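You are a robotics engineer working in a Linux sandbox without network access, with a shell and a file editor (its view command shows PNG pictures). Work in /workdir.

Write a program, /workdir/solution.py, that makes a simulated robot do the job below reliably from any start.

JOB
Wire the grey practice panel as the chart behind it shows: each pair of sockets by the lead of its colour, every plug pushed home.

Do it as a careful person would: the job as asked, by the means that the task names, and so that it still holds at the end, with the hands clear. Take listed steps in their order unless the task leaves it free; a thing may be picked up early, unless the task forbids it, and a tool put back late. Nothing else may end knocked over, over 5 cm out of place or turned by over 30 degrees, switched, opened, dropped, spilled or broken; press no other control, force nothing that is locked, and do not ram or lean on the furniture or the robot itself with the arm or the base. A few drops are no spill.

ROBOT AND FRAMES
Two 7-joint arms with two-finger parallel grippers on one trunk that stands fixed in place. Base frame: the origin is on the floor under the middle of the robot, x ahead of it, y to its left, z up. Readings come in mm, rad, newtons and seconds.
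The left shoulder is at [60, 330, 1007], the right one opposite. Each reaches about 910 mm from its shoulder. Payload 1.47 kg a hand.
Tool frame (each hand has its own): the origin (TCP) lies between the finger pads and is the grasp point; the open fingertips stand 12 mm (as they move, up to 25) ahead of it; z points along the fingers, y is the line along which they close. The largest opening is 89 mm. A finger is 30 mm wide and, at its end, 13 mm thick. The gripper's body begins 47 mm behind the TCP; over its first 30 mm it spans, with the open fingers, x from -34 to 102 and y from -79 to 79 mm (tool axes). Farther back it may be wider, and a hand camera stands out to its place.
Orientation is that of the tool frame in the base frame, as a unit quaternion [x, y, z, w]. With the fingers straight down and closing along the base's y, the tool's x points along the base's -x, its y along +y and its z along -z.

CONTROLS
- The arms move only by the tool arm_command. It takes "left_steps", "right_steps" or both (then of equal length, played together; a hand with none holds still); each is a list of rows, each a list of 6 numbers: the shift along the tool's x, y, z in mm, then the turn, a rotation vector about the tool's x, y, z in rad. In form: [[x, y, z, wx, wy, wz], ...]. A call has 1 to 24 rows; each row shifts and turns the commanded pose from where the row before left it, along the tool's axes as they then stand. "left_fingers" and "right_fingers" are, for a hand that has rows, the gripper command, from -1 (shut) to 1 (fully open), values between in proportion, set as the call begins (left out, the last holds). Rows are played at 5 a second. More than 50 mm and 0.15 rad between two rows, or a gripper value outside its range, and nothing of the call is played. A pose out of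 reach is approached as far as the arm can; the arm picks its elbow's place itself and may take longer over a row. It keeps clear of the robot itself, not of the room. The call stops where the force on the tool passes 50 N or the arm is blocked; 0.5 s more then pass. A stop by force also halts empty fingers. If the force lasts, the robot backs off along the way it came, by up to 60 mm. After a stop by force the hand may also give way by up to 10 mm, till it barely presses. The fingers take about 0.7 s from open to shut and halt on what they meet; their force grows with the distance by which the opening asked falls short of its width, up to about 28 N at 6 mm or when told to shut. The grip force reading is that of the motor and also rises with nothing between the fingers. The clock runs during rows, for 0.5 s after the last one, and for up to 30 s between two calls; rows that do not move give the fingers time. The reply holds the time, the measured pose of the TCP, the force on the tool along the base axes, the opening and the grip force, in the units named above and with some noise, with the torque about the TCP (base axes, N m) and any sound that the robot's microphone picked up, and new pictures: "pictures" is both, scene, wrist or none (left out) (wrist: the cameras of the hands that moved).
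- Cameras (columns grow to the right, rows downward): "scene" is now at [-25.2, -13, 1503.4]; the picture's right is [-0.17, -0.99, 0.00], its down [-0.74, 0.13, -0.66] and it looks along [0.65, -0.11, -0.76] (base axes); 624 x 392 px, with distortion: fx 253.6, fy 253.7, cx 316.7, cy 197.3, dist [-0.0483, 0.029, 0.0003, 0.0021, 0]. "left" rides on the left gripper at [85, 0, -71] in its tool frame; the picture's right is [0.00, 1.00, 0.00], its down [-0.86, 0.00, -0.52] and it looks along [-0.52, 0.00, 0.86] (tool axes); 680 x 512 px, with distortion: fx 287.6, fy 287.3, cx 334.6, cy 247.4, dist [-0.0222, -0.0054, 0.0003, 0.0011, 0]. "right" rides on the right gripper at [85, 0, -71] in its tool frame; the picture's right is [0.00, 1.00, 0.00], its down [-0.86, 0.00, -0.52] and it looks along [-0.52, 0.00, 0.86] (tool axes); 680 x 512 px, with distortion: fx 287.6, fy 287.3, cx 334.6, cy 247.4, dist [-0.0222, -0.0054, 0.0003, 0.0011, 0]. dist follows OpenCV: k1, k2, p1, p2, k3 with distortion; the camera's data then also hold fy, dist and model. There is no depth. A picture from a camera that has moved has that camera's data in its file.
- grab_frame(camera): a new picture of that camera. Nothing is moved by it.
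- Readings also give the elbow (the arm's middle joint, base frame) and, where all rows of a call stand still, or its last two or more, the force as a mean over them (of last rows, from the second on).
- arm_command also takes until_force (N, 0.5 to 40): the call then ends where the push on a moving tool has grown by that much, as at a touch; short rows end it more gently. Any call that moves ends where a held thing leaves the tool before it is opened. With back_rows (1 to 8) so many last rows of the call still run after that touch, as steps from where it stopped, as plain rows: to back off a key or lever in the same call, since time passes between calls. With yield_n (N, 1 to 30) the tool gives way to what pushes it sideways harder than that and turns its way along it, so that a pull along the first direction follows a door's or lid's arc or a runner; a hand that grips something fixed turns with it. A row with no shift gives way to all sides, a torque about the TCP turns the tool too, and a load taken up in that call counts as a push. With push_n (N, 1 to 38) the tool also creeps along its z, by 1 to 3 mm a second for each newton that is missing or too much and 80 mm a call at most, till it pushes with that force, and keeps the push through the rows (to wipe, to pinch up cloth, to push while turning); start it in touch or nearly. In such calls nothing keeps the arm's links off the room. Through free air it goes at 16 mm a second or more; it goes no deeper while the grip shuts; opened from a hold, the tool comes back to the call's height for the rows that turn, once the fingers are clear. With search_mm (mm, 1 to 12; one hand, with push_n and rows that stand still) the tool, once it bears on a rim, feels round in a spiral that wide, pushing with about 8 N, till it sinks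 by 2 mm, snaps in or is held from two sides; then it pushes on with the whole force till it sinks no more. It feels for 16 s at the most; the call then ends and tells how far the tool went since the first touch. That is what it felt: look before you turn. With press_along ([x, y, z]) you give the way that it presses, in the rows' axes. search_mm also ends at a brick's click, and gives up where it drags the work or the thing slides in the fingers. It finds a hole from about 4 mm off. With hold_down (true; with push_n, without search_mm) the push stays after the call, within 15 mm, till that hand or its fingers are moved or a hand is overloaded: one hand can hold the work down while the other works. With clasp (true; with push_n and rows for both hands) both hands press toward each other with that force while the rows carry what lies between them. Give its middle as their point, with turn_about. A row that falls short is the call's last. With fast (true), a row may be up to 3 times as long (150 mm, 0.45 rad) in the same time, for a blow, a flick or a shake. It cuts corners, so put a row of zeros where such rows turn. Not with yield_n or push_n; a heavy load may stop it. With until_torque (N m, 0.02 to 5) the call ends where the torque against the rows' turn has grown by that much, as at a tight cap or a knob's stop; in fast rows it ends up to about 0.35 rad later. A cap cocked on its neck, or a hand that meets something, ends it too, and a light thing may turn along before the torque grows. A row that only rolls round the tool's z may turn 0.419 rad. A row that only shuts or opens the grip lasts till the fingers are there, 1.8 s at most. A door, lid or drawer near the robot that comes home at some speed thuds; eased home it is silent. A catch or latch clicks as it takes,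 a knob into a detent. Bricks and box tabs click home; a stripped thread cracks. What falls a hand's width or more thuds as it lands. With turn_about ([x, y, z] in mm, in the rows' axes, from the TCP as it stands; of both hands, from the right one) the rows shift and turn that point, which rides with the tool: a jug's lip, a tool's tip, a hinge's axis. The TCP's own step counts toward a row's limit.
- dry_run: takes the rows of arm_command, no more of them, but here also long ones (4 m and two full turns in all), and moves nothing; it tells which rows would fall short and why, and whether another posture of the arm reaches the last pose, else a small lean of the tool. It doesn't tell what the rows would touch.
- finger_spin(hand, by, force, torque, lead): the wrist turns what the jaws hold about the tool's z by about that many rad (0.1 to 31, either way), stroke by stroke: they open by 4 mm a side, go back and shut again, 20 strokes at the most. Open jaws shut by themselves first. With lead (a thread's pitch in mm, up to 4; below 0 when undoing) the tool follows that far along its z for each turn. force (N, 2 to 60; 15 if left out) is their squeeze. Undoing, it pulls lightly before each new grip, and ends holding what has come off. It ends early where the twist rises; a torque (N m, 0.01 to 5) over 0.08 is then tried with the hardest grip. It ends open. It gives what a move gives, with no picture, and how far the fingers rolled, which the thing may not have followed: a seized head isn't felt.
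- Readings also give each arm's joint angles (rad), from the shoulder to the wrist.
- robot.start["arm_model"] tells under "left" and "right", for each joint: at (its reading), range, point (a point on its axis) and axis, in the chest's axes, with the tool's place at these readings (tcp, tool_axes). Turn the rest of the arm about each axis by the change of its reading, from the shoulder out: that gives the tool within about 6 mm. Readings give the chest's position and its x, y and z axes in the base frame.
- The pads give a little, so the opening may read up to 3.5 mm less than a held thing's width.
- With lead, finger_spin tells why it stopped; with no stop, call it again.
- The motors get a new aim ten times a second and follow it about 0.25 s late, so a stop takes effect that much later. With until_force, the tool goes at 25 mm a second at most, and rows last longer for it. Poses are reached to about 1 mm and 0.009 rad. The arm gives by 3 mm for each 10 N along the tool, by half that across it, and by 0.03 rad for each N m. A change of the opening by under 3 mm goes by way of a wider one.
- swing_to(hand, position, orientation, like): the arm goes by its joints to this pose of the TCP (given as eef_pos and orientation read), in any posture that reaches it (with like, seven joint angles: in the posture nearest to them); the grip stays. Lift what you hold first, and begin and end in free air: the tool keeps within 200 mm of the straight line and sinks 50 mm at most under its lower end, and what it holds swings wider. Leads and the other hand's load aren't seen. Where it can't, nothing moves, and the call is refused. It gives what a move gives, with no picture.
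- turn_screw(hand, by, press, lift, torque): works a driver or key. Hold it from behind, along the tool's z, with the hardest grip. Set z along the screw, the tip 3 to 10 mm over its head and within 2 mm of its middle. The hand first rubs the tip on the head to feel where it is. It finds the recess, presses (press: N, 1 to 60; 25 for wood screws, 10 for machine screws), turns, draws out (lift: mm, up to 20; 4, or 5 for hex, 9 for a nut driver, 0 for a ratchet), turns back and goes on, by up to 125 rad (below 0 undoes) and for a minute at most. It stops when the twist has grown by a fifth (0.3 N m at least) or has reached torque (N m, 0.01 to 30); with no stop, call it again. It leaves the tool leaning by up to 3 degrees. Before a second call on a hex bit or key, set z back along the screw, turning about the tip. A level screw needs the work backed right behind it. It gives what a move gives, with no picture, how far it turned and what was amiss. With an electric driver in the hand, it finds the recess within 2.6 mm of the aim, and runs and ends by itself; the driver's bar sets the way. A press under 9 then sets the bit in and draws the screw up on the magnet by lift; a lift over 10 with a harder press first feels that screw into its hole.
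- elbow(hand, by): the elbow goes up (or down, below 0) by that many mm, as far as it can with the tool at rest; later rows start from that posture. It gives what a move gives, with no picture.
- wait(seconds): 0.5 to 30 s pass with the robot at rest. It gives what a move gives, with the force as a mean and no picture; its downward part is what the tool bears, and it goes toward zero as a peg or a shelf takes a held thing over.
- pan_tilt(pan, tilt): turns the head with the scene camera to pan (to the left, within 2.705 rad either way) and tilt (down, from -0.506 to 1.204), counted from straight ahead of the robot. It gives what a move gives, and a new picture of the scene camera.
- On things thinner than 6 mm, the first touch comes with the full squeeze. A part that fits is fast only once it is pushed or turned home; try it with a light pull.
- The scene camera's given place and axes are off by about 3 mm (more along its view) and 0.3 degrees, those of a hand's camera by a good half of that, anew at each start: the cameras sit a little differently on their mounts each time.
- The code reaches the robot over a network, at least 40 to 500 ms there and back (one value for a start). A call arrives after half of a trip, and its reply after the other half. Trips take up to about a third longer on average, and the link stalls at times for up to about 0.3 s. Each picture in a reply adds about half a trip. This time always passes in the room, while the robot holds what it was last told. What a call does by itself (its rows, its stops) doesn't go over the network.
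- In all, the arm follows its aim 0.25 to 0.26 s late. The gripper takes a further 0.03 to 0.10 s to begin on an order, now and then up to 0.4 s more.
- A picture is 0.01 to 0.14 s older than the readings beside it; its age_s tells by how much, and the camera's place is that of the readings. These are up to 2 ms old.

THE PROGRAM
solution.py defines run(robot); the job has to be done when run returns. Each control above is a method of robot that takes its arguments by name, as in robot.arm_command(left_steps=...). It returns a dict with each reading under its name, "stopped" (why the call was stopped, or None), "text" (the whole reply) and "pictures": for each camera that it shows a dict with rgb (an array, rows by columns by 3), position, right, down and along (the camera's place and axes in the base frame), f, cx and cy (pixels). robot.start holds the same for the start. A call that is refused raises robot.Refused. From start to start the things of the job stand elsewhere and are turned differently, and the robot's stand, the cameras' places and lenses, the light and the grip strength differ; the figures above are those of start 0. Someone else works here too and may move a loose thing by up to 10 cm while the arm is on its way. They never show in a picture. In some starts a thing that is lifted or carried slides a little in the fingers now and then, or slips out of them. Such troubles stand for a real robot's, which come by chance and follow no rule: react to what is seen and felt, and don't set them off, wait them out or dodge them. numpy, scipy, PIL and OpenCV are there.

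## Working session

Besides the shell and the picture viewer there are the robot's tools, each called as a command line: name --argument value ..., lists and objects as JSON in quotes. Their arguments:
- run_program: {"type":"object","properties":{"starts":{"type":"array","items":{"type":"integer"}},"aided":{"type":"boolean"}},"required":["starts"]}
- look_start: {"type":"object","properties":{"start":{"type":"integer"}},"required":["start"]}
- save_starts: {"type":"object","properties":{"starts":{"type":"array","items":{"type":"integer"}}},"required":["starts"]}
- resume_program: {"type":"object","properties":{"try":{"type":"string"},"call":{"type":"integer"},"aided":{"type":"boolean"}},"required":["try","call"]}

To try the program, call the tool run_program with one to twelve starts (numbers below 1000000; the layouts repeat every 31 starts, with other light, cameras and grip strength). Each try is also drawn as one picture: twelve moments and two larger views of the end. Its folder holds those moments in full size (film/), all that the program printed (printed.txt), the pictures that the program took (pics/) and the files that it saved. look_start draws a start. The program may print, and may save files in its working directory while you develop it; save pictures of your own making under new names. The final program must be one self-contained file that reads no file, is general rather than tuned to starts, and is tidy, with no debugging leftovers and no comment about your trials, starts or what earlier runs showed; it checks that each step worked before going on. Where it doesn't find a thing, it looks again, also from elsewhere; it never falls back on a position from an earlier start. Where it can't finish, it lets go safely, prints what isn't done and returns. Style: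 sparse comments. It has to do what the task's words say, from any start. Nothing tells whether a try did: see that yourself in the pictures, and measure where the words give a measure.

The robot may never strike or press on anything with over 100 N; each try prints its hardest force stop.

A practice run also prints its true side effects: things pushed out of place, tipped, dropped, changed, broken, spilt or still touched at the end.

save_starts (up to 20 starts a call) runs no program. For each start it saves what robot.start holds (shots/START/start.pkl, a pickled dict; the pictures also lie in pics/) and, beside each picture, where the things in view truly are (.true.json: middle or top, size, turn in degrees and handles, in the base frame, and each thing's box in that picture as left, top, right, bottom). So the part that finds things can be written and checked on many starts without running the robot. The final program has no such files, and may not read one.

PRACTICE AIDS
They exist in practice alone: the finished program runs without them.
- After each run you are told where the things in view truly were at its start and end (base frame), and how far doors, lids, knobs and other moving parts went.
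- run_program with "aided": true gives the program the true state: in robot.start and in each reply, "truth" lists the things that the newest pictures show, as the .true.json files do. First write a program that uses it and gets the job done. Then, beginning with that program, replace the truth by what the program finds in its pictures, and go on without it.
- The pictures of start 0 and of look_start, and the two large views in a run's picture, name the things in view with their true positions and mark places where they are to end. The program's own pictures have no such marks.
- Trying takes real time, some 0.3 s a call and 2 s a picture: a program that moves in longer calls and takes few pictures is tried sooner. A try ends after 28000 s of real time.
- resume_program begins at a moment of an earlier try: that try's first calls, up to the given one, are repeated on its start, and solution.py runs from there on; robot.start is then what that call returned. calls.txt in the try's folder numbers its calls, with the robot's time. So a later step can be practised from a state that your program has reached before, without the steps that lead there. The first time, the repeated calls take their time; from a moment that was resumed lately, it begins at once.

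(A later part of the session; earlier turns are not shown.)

run_program --starts '[100,101,102,103,104,105,106,107,108,109,110,111]'

```text
start 100: the program ran to its end; ended at 908 s after 371 calls; force stops 0; side effects: none; picture: runs/026_start100/film.png
truly, at the start (base frame, mm): blue lead middle [384.0, 76.0, 743.0]; blue plug middle [480.0, 104.0, 746.0], turned -84.0 degrees; blue plug middle [483.0, 69.0, 746.0], turned -84.0 degrees; red lead middle [402.0, 16.0, 743.0]; red plug middle [500.0, 34.0, 746.0], turned -90.0 degrees; red plug middle [501.0, -1.0, 746.0], turned -90.0 degrees; yellow lead middle [382.0, -104.0, 743.0]; yellow plug middle [475.0, -66.0, 746.0], turned -78.0 degrees; yellow plug middle [482.0, -100.0, 746.0], turned -78.0 degrees; orange lead middle [391.0, -175.0, 743.0]; orange plug middle [486.0, -147.0, 746.0], turned -84.0 degrees; orange plug middle [490.0, -182.0, 746.0], turned -84.0 degrees; green lead middle [482.0, -257.0, 743.0]; green plug middle [577.0, -288.0, 746.0], turned -119.0 degrees; green plug middle [560.0, -319.0, 746.0], turned -119.0 degrees; practice panel middle [638.0, -41.0, 807.0], turned -88.0 degrees
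truly, at the end (base frame, mm): blue lead middle [521.0, -110.0, 796.0]; blue plug middle [566.0, -177.0, 770.0], turned -87.0 degrees; blue plug middle [628.0, -108.0, 836.0], turned 93.0 degrees; red lead middle [522.0, -1.0, 781.0]; red plug middle [625.0, -42.0, 836.0], turned 93.0 degrees; red plug middle [555.0, 87.0, 770.0], turned -88.0 degrees; yellow lead middle [527.0, -89.0, 786.0]; yellow plug middle [557.0, 21.0, 770.0], turned -87.0 degrees; yellow plug middle [631.0, -174.0, 836.0], turned -88.0 degrees; orange lead middle [526.0, -1.0, 789.0]; orange plug middle [563.0, -110.0, 770.0], turned -88.0 degrees; orange plug middle [619.0, 90.0, 836.0], turned 92.0 degrees; green lead middle [508.0, 13.0, 809.0]; green plug middle [560.0, -45.0, 770.0], turned -88.0 degrees; green plug middle [622.0, 24.0, 836.0], turned 92.0 degrees; brass spacer middle [378.0, 320.0, 749.0], turned -90.0 degrees
All ten plugs are home.

start 101: the program ran to its end; ended at 6818 s after 2514 calls; force stops 0; side effects: none; picture: runs/026_start101/film.png
truly, at the start (base frame, mm): blue lead middle [450.0, 111.0, 743.0]; blue plug middle [531.0, 168.0, 746.0], turned -65.0 degrees; blue plug middle [547.0, 137.0, 746.0], turned -65.0 degrees; red lead middle [455.0, 59.0, 743.0]; red plug middle [550.0, 90.0, 746.0], turned -83.0 degrees; red plug middle [555.0, 55.0, 746.0], turned -83.0 degrees; yellow lead middle [477.0, 10.0, 743.0]; yellow plug middle [577.0, 12.0, 746.0], turned -99.0 degrees; yellow plug middle [571.0, -23.0, 746.0], turned -99.0 degrees; orange lead middle [457.0, -120.0, 743.0]; orange plug middle [547.0, -78.0, 746.0], turned -75.0 degrees; orange plug middle [556.0, -111.0, 746.0], turned -75.0 degrees; green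 lead middle [479.0, -241.0, 743.0]; green plug middle [576.0, -215.0, 746.0], turned -85.0 degrees; green plug middle [578.0, -250.0, 746.0], turned -85.0 degrees; track bed middle [478.0, -455.0, 779.0], turned -90.0 degrees
truly, at the end (base frame, mm): blue lead middle [596.0, -83.0, 773.0]; blue plug middle [687.0, -78.0, 836.0], turned -90.0 degrees; blue plug middle [622.0, -144.0, 770.0], turned -90.0 degrees; red lead middle [573.0, 34.0, 801.0]; red plug middle [688.0, -12.0, 836.0], turned 90.0 degrees; red plug middle [624.0, 120.0, 770.0], turned -90.0 degrees; yellow lead middle [610.0, -61.0, 784.0]; yellow plug middle [687.0, -144.0, 836.0], turned -91.0 degrees; yellow plug middle [623.0, 54.0, 770.0], turned -90.0 degrees; orange lead middle [486.0, 6.0, 759.0]; orange plug middle [440.0, 87.0, 747.0], turned -108.0 degrees; orange plug middle [524.0, -80.0, 749.0], turned 92.0 degrees; green lead middle [479.0, -241.0, 743.0]; green plug middle [576.0, -215.0, 746.0], turned -85.0 degrees; green plug middle [578.0, -250.0, 746.0], turned -85.0 degrees; brass spacer middle [428.0, 370.0, 749.0], turned -90.0 degrees
Stopped: too many tries. Not done: orange in lower socket 4, orange in upper socket 1, green in lower socket 3, green in upper socket 2.

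start 102: the program ran to its end; ended at 1092 s after 378 calls; force stops 0; side effects: none; picture: runs/026_start102/film.png
truly, at the start (base frame, mm): blue lead middle [429.0, 177.0, 743.0]; blue plug middle [526.0, 156.0, 746.0], turned -112.0 degrees; blue plug middle [513.0, 124.0, 746.0], turned -112.0 degrees; red lead middle [413.0, -2.0, 743.0]; red plug middle [510.0, 27.0, 746.0], turned -83.0 degrees; red plug middle [514.0, -8.0, 746.0], turned -83.0 degrees; yellow lead middle [384.0, -91.0, 743.0]; yellow plug middle [479.0, -58.0, 746.0], turned -81.0 degrees; yellow plug middle [484.0, -93.0, 746.0], turned -81.0 degrees; orange lead middle [373.0, -205.0, 743.0]; orange plug middle [451.0, -142.0, 746.0], turned -62.0 degrees; orange plug middle [468.0, -173.0, 747.0], turned -62.0 degrees; green lead middle [421.0, -234.0, 744.0]; green plug middle [517.0, -260.0, 746.0], turned -117.0 degrees; green plug middle [502.0, -291.0, 746.0], turned -116.0 degrees; brass spacer middle [378.0, 265.0, 749.0], turned -90.0 degrees
truly, at the end (base frame, mm): blue lead middle [526.0, -198.0, 792.0]; blue plug middle [629.0, -164.0, 836.0], turned -89.0 degrees; blue plug middle [566.0, -231.0, 770.0], turned -89.0 degrees; red lead middle [521.0, -49.0, 775.0]; red plug middle [560.0, 33.0, 770.0], turned -89.0 degrees; red plug middle [628.0, -98.0, 836.0], turned -89.0 degrees; yellow lead middle [550.0, -150.0, 781.0]; yellow plug middle [631.0, -230.0, 836.0], turned -89.0 degrees; yellow plug middle [561.0, -33.0, 770.0], turned -88.0 degrees; orange lead middle [525.0, -55.0, 787.0]; orange plug middle [625.0, 34.0, 836.0], turned -88.0 degrees; orange plug middle [564.0, -165.0, 770.0], turned -89.0 degrees; green lead middle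 [511.0, -40.0, 805.0]; green plug middle [563.0, -99.0, 770.0], turned -89.0 degrees; green plug middle [626.0, -32.0, 836.0], turned 91.0 degrees; brass spacer middle [378.0, 320.0, 749.0], turned -90.0 degrees
All ten plugs are home.

start 103: the program ran to its end; ended at 856 s after 347 calls; force stops 0; side effects: none; picture: runs/026_start103/film.png
truly, at the start (base frame, mm): blue lead middle [599.0, 239.0, 743.0]; blue plug middle [698.0, 247.0, 746.0], turned -96.0 degrees; blue plug middle [695.0, 212.0, 746.0], turned -96.0 degrees; red lead middle [424.0, 48.0, 743.0]; red plug middle [518.0, 82.0, 746.0], turned -80.0 degrees; red plug middle [524.0, 48.0, 746.0], turned -80.0 degrees; yellow lead middle [464.0, -22.0, 743.0]; yellow plug middle [562.0, -2.0, 746.0], turned -89.0 degrees; yellow plug middle [563.0, -37.0, 746.0], turned -89.0 degrees; orange lead middle [416.0, -68.0, 743.0]; orange plug middle [515.0, -75.0, 746.0], turned -105.0 degrees; orange plug middle [507.0, -109.0, 746.0], turned -105.0 degrees; green lead middle [395.0, -197.0, 743.0]; green plug middle [487.0, -158.0, 746.0], turned -77.0 degrees; green plug middle [494.0, -192.0, 746.0], turned -77.0 degrees; brass spacer middle [428.0, 315.0, 749.0], turned -90.0 degrees
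truly, at the end (base frame, mm): blue lead middle [562.0, -77.0, 794.0]; blue plug middle [601.0, -142.0, 770.0], turned -89.0 degrees; blue plug middle [665.0, -76.0, 836.0], turned 90.0 degrees; red lead middle [559.0, 41.0, 776.0]; red plug middle [600.0, 122.0, 770.0], turned -90.0 degrees; red plug middle [665.0, -10.0, 836.0], turned -90.0 degrees; yellow lead middle [568.0, -56.0, 784.0]; yellow plug middle [600.0, 55.0, 770.0], turned -89.0 degrees; yellow plug middle [666.0, -142.0, 836.0], turned -90.0 degrees; orange lead middle [564.0, 35.0, 786.0]; orange plug middle [665.0, 122.0, 836.0], turned -90.0 degrees; orange plug middle [601.0, -76.0, 770.0], turned -90.0 degrees; green lead middle [549.0, 48.0, 809.0]; green plug middle [600.0, -10.0, 770.0], turned -90.0 degrees; green plug middle [665.0, 56.0, 836.0], turned 90.0 degrees; brass spacer middle [428.0, 370.0, 749.0], turned -90.0 degrees
All ten plugs are home.

start 104: the program ran to its end; ended at 849 s after 328 calls; force stops 0; side effects: none; picture: runs/026_start104/film.png
truly, at the start (base frame, mm): blue lead middle [378.0, 165.0, 743.0]; blue plug middle [478.0, 169.0, 746.0], turned -97.0 degrees; blue plug middle [474.0, 134.0, 746.0], turned -97.0 degrees; red lead middle [361.0, 88.0, 743.0]; red plug middle [460.0, 70.0, 746.0], turned -110.0 degrees; red plug middle [448.0, 37.0, 746.0], turned -110.0 degrees; yellow lead middle [393.0, -30.0, 743.0]; yellow plug middle [490.0, -8.0, 746.0], turned -88.0 degrees; yellow plug middle [492.0, -43.0, 746.0], turned -88.0 degrees; orange lead middle [400.0, -112.0, 743.0]; orange plug middle [497.0, -88.0, 746.0], turned -86.0 degrees; orange plug middle [499.0, -123.0, 746.0], turned -86.0 degrees; green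 lead middle [394.0, -181.0, 743.0]; green plug middle [494.0, -180.0, 746.0], turned -100.0 degrees; green plug middle [488.0, -215.0, 746.0], turned -100.0 degrees; practice panel middle [626.0, 14.0, 807.0], turned -89.0 degrees
truly, at the end (base frame, mm): blue lead middle [507.0, -50.0, 797.0]; blue plug middle [550.0, -119.0, 770.0], turned -89.0 degrees; blue plug middle [614.0, -52.0, 836.0], turned 91.0 degrees; red lead middle [514.0, 58.0, 781.0]; red plug middle [613.0, 14.0, 836.0], turned 91.0 degrees; red plug middle [546.0, 145.0, 770.0], turned -89.0 degrees; yellow lead middle [515.0, -31.0, 784.0]; yellow plug middle [547.0, 79.0, 770.0], turned -89.0 degrees; yellow plug middle [615.0, -118.0, 836.0], turned -89.0 degrees; orange lead middle [512.0, 58.0, 785.0]; orange plug middle [611.0, 146.0, 836.0], turned -89.0 degrees; orange plug middle [549.0, -53.0, 770.0], turned -90.0 degrees; green lead middle [497.0, 74.0, 804.0]; green plug middle [548.0, 13.0, 770.0], turned -89.0 degrees; green plug middle [612.0, 80.0, 836.0], turned 90.0 degrees; brass spacer middle [378.0, 370.0, 749.0], turned -90.0 degrees
All ten plugs are home.

start 105: the program ran to its end; ended at 941 s after 382 calls; force stops 0; side effects: none; picture: runs/026_start105/film.png
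truly, at the start (base frame, mm): blue lead middle [440.0, 26.0, 743.0]; blue plug middle [536.0, 53.0, 746.0], turned -84.0 degrees; blue plug middle [539.0, 18.0, 746.0], turned -84.0 degrees; red lead middle [420.0, -75.0, 743.0]; red plug middle [508.0, -27.0, 746.0], turned -71.0 degrees; red plug middle [519.0, -60.0, 746.0], turned -71.0 degrees; yellow lead middle [475.0, -132.0, 743.0]; yellow plug middle [575.0, -120.0, 746.0], turned -93.0 degrees; yellow plug middle [573.0, -155.0, 746.0], turned -93.0 degrees; orange lead middle [545.0, -282.0, 743.0]; orange plug middle [632.0, -292.0, 746.0], turned -87.0 degrees; orange plug middle [634.0, -327.0, 746.0], turned -87.0 degrees; green lead middle [455.0, -335.0, 743.0]; green plug middle [550.0, -302.0, 746.0], turned -81.0 degrees; green plug middle [555.0, -337.0, 746.0], turned -81.0 degrees; brass spacer middle [428.0, 215.0, 749.0], turned -90.0 degrees
truly, at the end (base frame, mm): blue lead middle [586.0, -166.0, 778.0]; blue plug middle [685.0, -147.0, 836.0], turned -89.0 degrees; blue plug middle [622.0, -214.0, 770.0], turned -89.0 degrees; red lead middle [595.0, -46.0, 778.0]; red plug middle [684.0, -81.0, 836.0], turned 91.0 degrees; red plug middle [617.0, 50.0, 770.0], turned -89.0 degrees; yellow lead middle [585.0, -127.0, 785.0]; yellow plug middle [618.0, -16.0, 770.0], turned -89.0 degrees; yellow plug middle [687.0, -213.0, 836.0], turned -89.0 degrees; orange lead middle [590.0, -44.0, 788.0]; orange plug middle [621.0, -148.0, 770.0], turned -89.0 degrees; orange plug middle [682.0, 51.0, 836.0], turned 91.0 degrees; green lead middle [572.0, -27.0, 811.0]; green plug middle [619.0, -82.0, 770.0], turned -89.0 degrees; green plug middle [683.0, -15.0, 836.0], turned 91.0 degrees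; camera foot middle [468.0, 385.0, 773.0], turned -90.0 degrees
All ten plugs are home.

start 106: the program ran to its end; ended at 1031 s after 399 calls; force stops 0; side effects: none; picture: runs/026_start106/film.png
truly, at the start (base frame, mm): blue lead middle [497.0, 121.0, 743.0]; blue plug middle [596.0, 135.0, 746.0], turned -92.0 degrees; blue plug middle [594.0, 100.0, 746.0], turned -92.0 degrees; red lead middle [461.0, -31.0, 743.0]; red plug middle [561.0, -26.0, 746.0], turned -97.0 degrees; red plug middle [557.0, -61.0, 746.0], turned -97.0 degrees; yellow lead middle [431.0, -106.0, 743.0]; yellow plug middle [531.0, -102.0, 746.0], turned -98.0 degrees; yellow plug middle [527.0, -137.0, 746.0], turned -98.0 degrees; orange lead middle [440.0, -179.0, 743.0]; orange plug middle [540.0, -177.0, 746.0], turned -99.0 degrees; orange plug middle [535.0, -211.0, 746.0], turned -99.0 degrees; green lead middle [463.0, -345.0, 743.0]; green plug middle [551.0, -297.0, 746.0], turned -72.0 degrees; green plug middle [562.0, -330.0, 746.0], turned -72.0 degrees; brass spacer middle [428.0, 215.0, 749.0], turned -90.0 degrees
truly, at the end (base frame, mm): blue lead middle [571.0, -240.0, 793.0]; blue plug middle [675.0, -204.0, 836.0], turned -88.0 degrees; blue plug middle [612.0, -272.0, 770.0], turned -88.0 degrees; red lead middle [566.0, -90.0, 777.0]; red plug middle [602.0, -8.0, 770.0], turned -88.0 degrees; red plug middle [672.0, -138.0, 836.0], turned -88.0 degrees; yellow lead middle [579.0, -186.0, 781.0]; yellow plug middle [605.0, -74.0, 770.0], turned -87.0 degrees; yellow plug middle [677.0, -269.0, 836.0], turned -88.0 degrees; orange lead middle [570.0, -97.0, 785.0]; orange plug middle [667.0, -6.0, 836.0], turned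 -87.0 degrees; orange plug middle [610.0, -206.0, 770.0], turned -88.0 degrees; green lead middle [569.0, -110.0, 798.0]; green plug middle [670.0, -72.0, 836.0], turned -88.0 degrees; green plug middle [607.0, -140.0, 770.0], turned -88.0 degrees; camera foot middle [468.0, 385.0, 773.0], turned -90.0 degrees
All ten plugs are home.

start 107: the program ran to its end; ended at 1057 s after 388 calls; force stops 0; side effects: none; picture: runs/026_start107/film.png
truly, at the start (base frame, mm): blue lead middle [504.0, 306.0, 743.0]; blue plug middle [604.0, 310.0, 746.0], turned -98.0 degrees; blue plug middle [599.0, 275.0, 746.0], turned -98.0 degrees; red lead middle [467.0, 149.0, 743.0]; red plug middle [556.0, 194.0, 746.0], turned -73.0 degrees; red plug middle [567.0, 161.0, 746.0], turned -73.0 degrees; yellow lead middle [448.0, 87.0, 744.0]; yellow plug middle [548.0, 104.0, 747.0], turned -87.0 degrees; yellow plug middle [544.0, 72.0, 747.0], turned -87.0 degrees; orange lead middle [413.0, 56.0, 743.0]; orange plug middle [510.0, 31.0, 747.0], turned -112.0 degrees; orange plug middle [495.0, -1.0, 746.0], turned -117.0 degrees; green lead middle [485.0, -150.0, 743.0]; green plug middle [575.0, -108.0, 746.0], turned -75.0 degrees; green plug middle [584.0, -142.0, 746.0], turned -75.0 degrees; brass spacer middle [428.0, 415.0, 749.0], turned -90.0 degrees
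truly, at the end (base frame, mm): blue lead middle [577.0, -63.0, 794.0]; blue plug middle [685.0, -33.0, 836.0], turned -90.0 degrees; blue plug middle [619.0, -98.0, 770.0], turned -90.0 degrees; red lead middle [579.0, 86.0, 778.0]; red plug middle [622.0, 166.0, 770.0], turned -90.0 degrees; red plug middle [686.0, 33.0, 836.0], turned -90.0 degrees; yellow lead middle [588.0, -9.0, 784.0]; yellow plug middle [621.0, 100.0, 770.0], turned -90.0 degrees; yellow plug middle [684.0, -99.0, 836.0], turned -91.0 degrees; orange lead middle [592.0, 79.0, 781.0]; orange plug middle [620.0, -32.0, 770.0], turned -91.0 degrees; orange plug middle [687.0, 165.0, 836.0], turned 90.0 degrees; green lead middle [570.0, 93.0, 808.0]; green plug middle [621.0, 34.0, 770.0], turned -91.0 degrees; green plug middle [686.0, 99.0, 836.0], turned 89.0 degrees; brass spacer middle [428.0, 415.0, 749.0], turned -90.0 degrees
All ten plugs are home.

start 108: the program ran to its end; ended at 868 s after 364 calls; force stops 0; side effects: none; picture: runs/026_start108/film.png
truly, at the start (base frame, mm): blue lead middle [399.0, 219.0, 743.0]; blue plug middle [498.0, 209.0, 746.0], turned -106.0 degrees; blue plug middle [489.0, 175.0, 746.0], turned -106.0 degrees; red lead middle [448.0, 107.0, 743.0]; red plug middle [547.0, 126.0, 746.0], turned -87.0 degrees; red plug middle [547.0, 90.0, 746.0], turned -92.0 degrees; yellow lead middle [421.0, 69.0, 744.0]; yellow plug middle [513.0, 33.0, 746.0], turned -118.0 degrees; yellow plug middle [501.0, 11.0, 746.0], turned -116.0 degrees; orange lead middle [425.0, -42.0, 743.0]; orange plug middle [525.0, -40.0, 746.0], turned -99.0 degrees; orange plug middle [519.0, -74.0, 746.0], turned -99.0 degrees; green lead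 middle [558.0, -168.0, 743.0]; green plug middle [648.0, -213.0, 746.0], turned -126.0 degrees; green plug middle [627.0, -241.0, 746.0], turned -126.0 degrees; brass spacer middle [428.0, 365.0, 749.0], turned -90.0 degrees
truly, at the end (base frame, mm): blue lead middle [565.0, -19.0, 796.0]; blue plug middle [614.0, -83.0, 770.0], turned -86.0 degrees; blue plug middle [674.0, -13.0, 836.0], turned 95.0 degrees; red lead middle [559.0, 95.0, 775.0]; red plug middle [593.0, 180.0, 770.0], turned -85.0 degrees; red plug middle [668.0, 53.0, 836.0], turned -86.0 degrees; yellow lead middle [579.0, 1.0, 779.0]; yellow plug middle [598.0, 114.0, 770.0], turned -85.0 degrees; yellow plug middle [679.0, -78.0, 836.0], turned -86.0 degrees; orange lead middle [567.0, 90.0, 781.0]; orange plug middle [658.0, 185.0, 836.0], turned -85.0 degrees; orange plug middle [609.0, -18.0, 770.0], turned -86.0 degrees; green lead middle [553.0, 94.0, 781.0]; green plug middle [604.0, 48.0, 770.0], turned -86.0 degrees; green plug middle [663.0, 119.0, 836.0], turned -85.0 degrees; brass spacer middle [428.0, 365.0, 749.0], turned -90.0 degrees
All ten plugs are home.

start 109: the program ran to its end; ended at 811 s after 322 calls; force stops 0; side effects: none; picture: runs/026_start109/film.png
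truly, at the start (base frame, mm): blue lead middle [384.0, 240.0, 743.0]; blue plug middle [477.0, 277.0, 746.0], turned -78.0 degrees; blue plug middle [484.0, 242.0, 746.0], turned -78.0 degrees; red lead middle [389.0, 162.0, 743.0]; red plug middle [488.0, 178.0, 746.0], turned -91.0 degrees; red plug middle [487.0, 143.0, 746.0], turned -91.0 degrees; yellow lead middle [392.0, 59.0, 743.0]; yellow plug middle [487.0, 91.0, 746.0], turned -82.0 degrees; yellow plug middle [492.0, 56.0, 746.0], turned -82.0 degrees; orange lead middle [367.0, -2.0, 743.0]; orange plug middle [466.0, 11.0, 746.0], turned -92.0 degrees; orange plug middle [465.0, -24.0, 746.0], turned -92.0 degrees; green lead middle [433.0, -178.0, 743.0]; green plug middle [505.0, -109.0, 746.0], turned -56.0 degrees; green plug middle [525.0, -138.0, 746.0], turned -56.0 degrees; brass spacer middle [378.0, 415.0, 749.0], turned -90.0 degrees
truly, at the end (base frame, mm): blue lead middle [503.0, 29.0, 782.0]; blue plug middle [617.0, 27.0, 836.0], turned -94.0 degrees; blue plug middle [547.0, -34.0, 770.0], turned -94.0 degrees; red lead middle [524.0, 145.0, 778.0]; red plug middle [621.0, 93.0, 836.0], turned 86.0 degrees; red plug middle [566.0, 230.0, 770.0], turned -94.0 degrees; yellow lead middle [526.0, 54.0, 780.0]; yellow plug middle [612.0, -38.0, 836.0], turned 86.0 degrees; yellow plug middle [561.0, 164.0, 770.0], turned -94.0 degrees; orange lead middle [527.0, 144.0, 790.0]; orange plug middle [552.0, 32.0, 770.0], turned -94.0 degrees; orange plug middle [631.0, 225.0, 836.0], turned 86.0 degrees; green lead middle [511.0, 161.0, 808.0]; green plug middle [556.0, 98.0, 770.0], turned -94.0 degrees; green plug middle [626.0, 159.0, 836.0], turned 86.0 degrees; brass spacer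 middle [378.0, 415.0, 749.0], turned -90.0 degrees
All ten plugs are home.

start 110: the program ran to its end; ended at 1226 s after 478 calls; force stops 0; side effects: none; picture: runs/026_start110/film.png
truly, at the start (base frame, mm): blue lead middle [348.0, 199.0, 743.0]; blue plug middle [434.0, 248.0, 746.0], turned -70.0 degrees; blue plug middle [446.0, 215.0, 746.0], turned -70.0 degrees; red lead middle [409.0, 158.0, 743.0]; red plug middle [508.0, 176.0, 746.0], turned -90.0 degrees; red plug middle [508.0, 141.0, 746.0], turned -90.0 degrees; yellow lead middle [406.0, 89.0, 743.0]; yellow plug middle [506.0, 85.0, 746.0], turned -102.0 degrees; yellow plug middle [499.0, 51.0, 746.0], turned -102.0 degrees; orange lead middle [409.0, -20.0, 743.0]; orange plug middle [507.0, 0.0, 746.0], turned -89.0 degrees; orange plug middle [508.0, -35.0, 746.0], turned -89.0 degrees; green lead middle [467.0, -190.0, 743.0]; green plug middle [550.0, -135.0, 746.0], turned -66.0 degrees; green plug middle [565.0, -166.0, 746.0], turned -66.0 degrees; brass spacer middle [378.0, 415.0, 749.0], turned -90.0 degrees
truly, at the end (base frame, mm): blue lead middle [510.0, 33.0, 783.0]; blue plug middle [624.0, 29.0, 836.0], turned -95.0 degrees; blue plug middle [553.0, -30.0, 770.0], turned -95.0 degrees; red lead middle [544.0, 152.0, 780.0]; red plug middle [630.0, 95.0, 836.0], turned 85.0 degrees; red plug middle [577.0, 233.0, 770.0], turned -95.0 degrees; yellow lead middle [549.0, 59.0, 776.0]; yellow plug middle [571.0, 167.0, 770.0], turned -94.0 degrees; yellow plug middle [618.0, -36.0, 836.0], turned -96.0 degrees; orange lead middle [553.0, 151.0, 789.0]; orange plug middle [559.0, 36.0, 770.0], turned -96.0 degrees; orange plug middle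 [642.0, 226.0, 836.0], turned -95.0 degrees; green lead middle [521.0, 166.0, 806.0]; green plug middle [565.0, 101.0, 770.0], turned -95.0 degrees; green plug middle [636.0, 161.0, 836.0], turned 85.0 degrees; brass spacer middle [378.0, 415.0, 749.0], turned -90.0 degrees
All ten plugs are home.

start 111: the program ran to its end; ended at 1011 s after 367 calls; force stops 0; side effects: none; picture: runs/026_start111/film.png
truly, at the start (base frame, mm): blue lead middle [447.0, 214.0, 743.0]; blue plug middle [547.0, 214.0, 746.0], turned -100.0 degrees; blue plug middle [541.0, 179.0, 746.0], turned -100.0 degrees; red lead middle [445.0, 66.0, 743.0]; red plug middle [525.0, 127.0, 746.0], turned -62.0 degrees; red plug middle [541.0, 96.0, 746.0], turned -62.0 degrees; yellow lead middle [440.0, -10.0, 744.0]; yellow plug middle [533.0, 35.0, 746.0], turned -69.0 degrees; yellow plug middle [535.0, 4.0, 746.0], turned -72.0 degrees; orange lead middle [467.0, -51.0, 743.0]; orange plug middle [566.0, -43.0, 746.0], turned -92.0 degrees; orange plug middle [563.0, -74.0, 746.0], turned -97.0 degrees; green lead middle [610.0, -251.0, 743.0]; green plug middle [687.0, -196.0, 746.0], turned -53.0 degrees; green plug middle [708.0, -223.0, 746.0], turned -53.0 degrees; brass spacer middle [428.0, 365.0, 749.0], turned -90.0 degrees
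truly, at the end (base frame, mm): blue lead middle [567.0, 0.0, 795.0]; blue plug middle [607.0, -71.0, 770.0], turned -93.0 degrees; blue plug middle [675.0, -8.0, 836.0], turned 88.0 degrees; red lead middle [580.0, 108.0, 778.0]; red plug middle [678.0, 58.0, 836.0], turned 88.0 degrees; red plug middle [619.0, 193.0, 770.0], turned -93.0 degrees; yellow lead middle [583.0, 16.0, 781.0]; yellow plug middle [672.0, -73.0, 836.0], turned 88.0 degrees; yellow plug middle [616.0, 127.0, 770.0], turned -92.0 degrees; orange lead middle [583.0, 107.0, 781.0]; orange plug middle [684.0, 190.0, 836.0], turned -92.0 degrees; orange plug middle [610.0, -4.0, 770.0], turned -93.0 degrees; green lead middle [573.0, 120.0, 777.0]; green plug middle [613.0, 61.0, 770.0], turned -93.0 degrees; green plug middle [681.0, 124.0, 836.0], turned -93.0 degrees; brass spacer middle [428.0, 365.0, 749.0], turned -90.0 degrees
All ten plugs are home.
```

View /workdir/runs/026_start101/film.png

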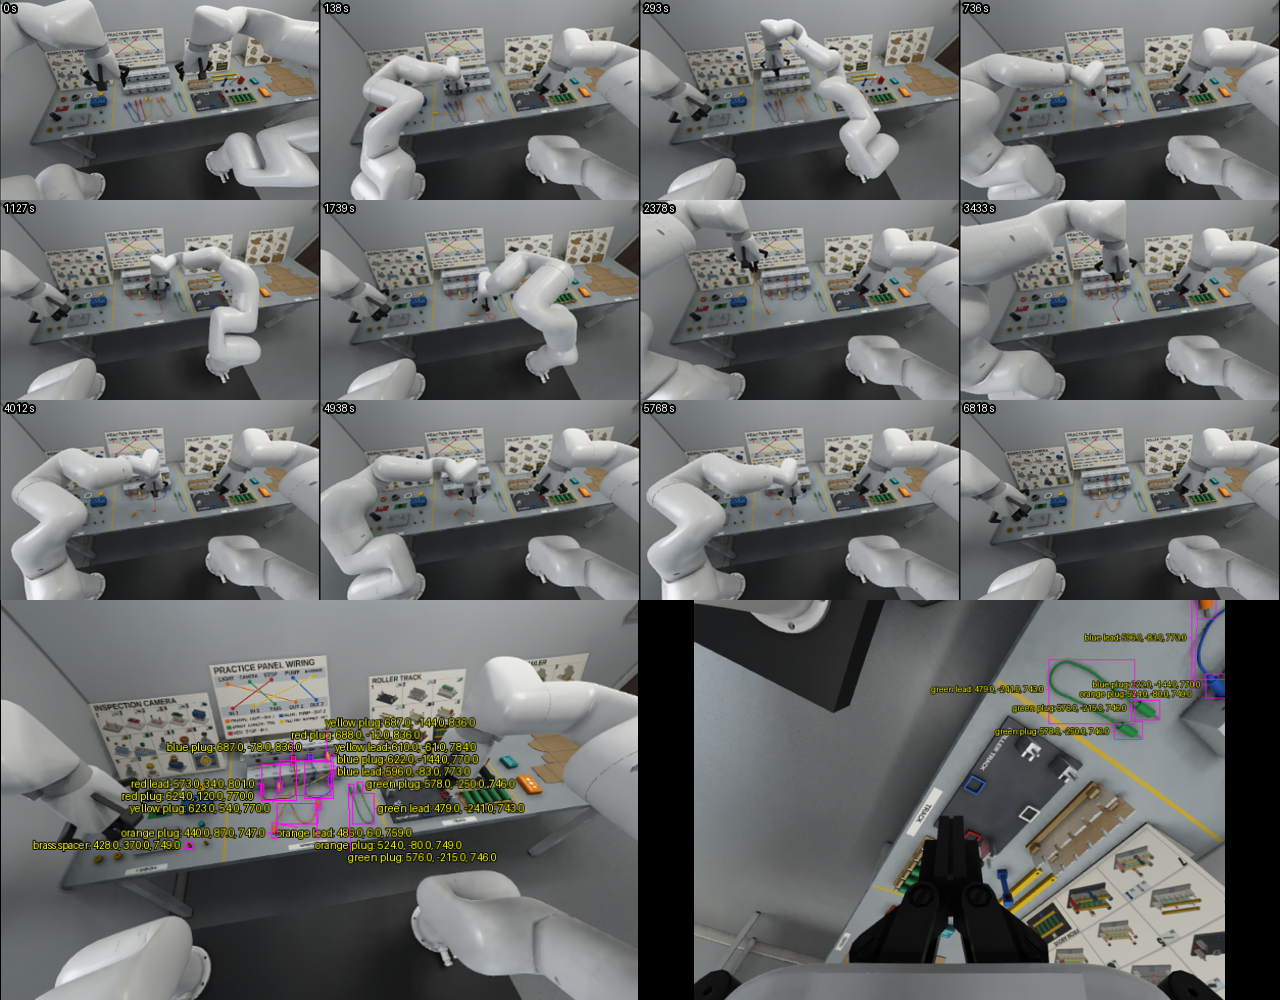

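```bash
cd /workdir; ls runs/026_start101 runs/026_start101/pics | head -20; ls runs/026_start101/pics | wc -l; sed -n 180,200p runs/026_start101/calls.txt | cut -c1-260; cat dv.py
```

```text
runs/026_start101:
calls.txt
film
film.png
pics
printed.txt
solution.py

runs/026_start101/pics:
000_left.json
000_left.png
000_right.json
000_right.png
000_scene.json
000_scene.png
005_right.json
005_right.png
007_right.json
007_right.png
010_right.json
820
180 458.2 s grab_frame
181 461.0 s arm_command
182 461.3 s grab_frame
183 464.1 s arm_command
184 464.4 s grab_frame
185 468.9 s dry_run
186 470.4 s arm_command
187 472.2 s arm_command
188 472.5 s grab_frame
189 479.3 s arm_command
190 480.3 s arm_command
191 481.3 s arm_command
192 482.4 s arm_command
193 484.3 s arm_command
194 485.9 s arm_command
195 486.9 s arm_command
196 491.3 s arm_command
197 492.3 s arm_command
198 496.8 s arm_command
199 506.5 s arm_command
200 508.0 s arm_command
import json,glob,os,pickle,cv2,numpy as np
CAM=np.array([85,0,-71.]); 
CA=np.array([[0,1,0],[-.8566,0,-.516],[-.516,0,.8566]])
def loadpic(f):
    f=f[:-4] if f.endswith('.png') else f
    c=json.load(open(f+'.json')); c['rgb']=cv2.imread(f+'.png')[:,:,::-1].copy(); return c
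def mkview(M,f,opening=0):
    c=loadpic(f); A=np.array([c['right'],c['down'],c['along']]); R=A.T@CA
    v=M.View(c,np.array(c['position'])-R@CAM,R,opening); v.raw=c['rgb']; return v
PAL=np.array([[255,0,0],[255,128,0],[255,255,0],[0,255,0],[60,60,255]],np.uint8)
def labimg(v):
    o=(v.raw*0.8).astype(np.uint8); m=v.label>=0; o[m]=PAL[v.label[m]]
    e=cv2.morphologyEx(v.hidden.astype(np.uint8),cv2.MORPH_GRADIENT,np.ones((2,2),np.uint8))>0; o[e]=(0,255,255)
    return o
def sheet(ims,cols,sc,out='v/a.png',flip=True,names=None):
    ims=[cv2.resize(i[::-1,::-1] if flip else i,None,fx=sc,fy=sc,interpolation=cv2.INTER_AREA if sc<1 else cv2.INTER_CUBIC) for i in ims]
    if names:
        for i,n in zip(ims,names): cv2.putText(i,n,(3,14),0,0.5,(255,0,255),1)
    while len(ims)%cols: ims.append(np.zeros_like(ims[0]))
    cv2.imwrite(out,np.vstack([np.hstack(ims[k:k+cols]) for k in range(0,len(ims),cols)])[:,:,::-1])
def survey(s):
    return sorted(glob.glob(f'runs/008_start{s}/pics/*.png'))[3:]
def wrist(run):
    return [f for f in sorted(glob.glob(f'runs/{run}/pics/*.png'),key=lambda f:int(os.path.basename(f).split('_')[0])) if 'scene' not in f and not os.path.basename(f).startswith('000')]
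def calls(run): return pickle.load(open(f'runs/{run}/log.pkl','rb'))
def drawplugs(v,plugs,im=None):
    im=v.raw.copy() if im is None else im
    for g in plugs:
        uv=v.project(g.at(np.array([-29.,-18,14,29])))[0]
        P=[tuple(int(round(x)) for x in p) for p in uv]
        cv2.line(im,P[0],P[3],(255,255,255),1); cv2.circle(im,P[3],2,(255,0,255),-1); cv2.circle(im,P[2],1,(0,0,0),-1); cv2.circle(im,P[1],1,(0,0,0),-1)
    return im
def mapimg(M,panel,clouds,plugs=(),extra=None,sc=1.5):
    W,H=int(700*sc),int(420*sc); im=np.full((H+int(150*sc),W,3),40,np.uint8)
    def px(P):
        q=panel.local(np.array(P,float)); return (int((350-q[1])*sc),int((130-q[0])*sc))
    def pz(P):
        q=panel.local(np.array(P,float)); return (int((350-q[1])*sc),H+int((145-q[2])*sc))
    for x0,x1 in((0,65),(65,130)): cv2.rectangle(im,px(panel.world([x0,180,0])),px(panel.world([x1,-180,0])),(150,150,150),1)
    cv2.line(im,(0,H+int(145*sc)),(W,H+int(145*sc)),(150,150,150),1)
    for k,c in enumerate(clouds):
        for P in c:
            col=tuple(int(v) for v in PAL[k])
            cv2.circle(im,px(P),1 if P[2]<747 else 2,col,-1); cv2.circle(im,pz(P),1,col,-1)
    for g in plugs:
        cv2.line(im,px(g.at(-29.)),px(g.at(29.)),(255,255,255),1); cv2.circle(im,px(g.at(29.)),3,(255,0,255),-1)
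        cv2.putText(im,'%.2f'%g.score,px(g.at(40.)),0,.4,(255,255,255),1)
    if extra: extra(im,px)
    return im
```

```bash
cd /workdir && ls && cmp solution.py final026.py && wc -l solution.py && ls runs/026_start101 && cat runs/026_start101/printed.txt | head -100
```

```text
bl.py
build.py
crop.py
devlib.py
dv.py
e1.py
e2.py
e3.py
e4.py
e5.py
e6.py
e7.py
ed.py
el.py
final026.py
fk.py
fl.py
geo.py
holds.py
hv.py
hv2.py
hv3.py
hv4.py
hv5.py
jt.py
land.py
lay.py
lib0.py
mont.py
mp.py
nt.sh
old012
old014
old016
old019
old022
old025
p1_vis.py
p2_arm.py
p3_plan.py
p4_job.py
pics
pv.py
rp.py
runs
shots
sm.py
sol016.py
solution.py
sp.py
start0
t1.py
t10.py
t11.py
t12.py
t13.py
t14.py
t15.py
t16.py
t17.py
t18.py
t19.py
t2.py
t20.py
t21.py
t22.py
t23.py
t24.py
t25.py
t26.py
t27.py
t28.py
t29.py
t3.py
t30.py
t31.py
t32.py
t33.py
t4.py
t5.py
t6.py
t7.py
t8.py
t9.py
tile.py
v
x_force.py
x_test.py
x_test2.py
1567 solution.py
calls.txt
film
film.png
pics
printed.txt
solution.py
Stopped: too many tries. Not done: orange in lower socket 4, orange in upper socket 1, green in lower socket 3, green in upper socket 2.
```

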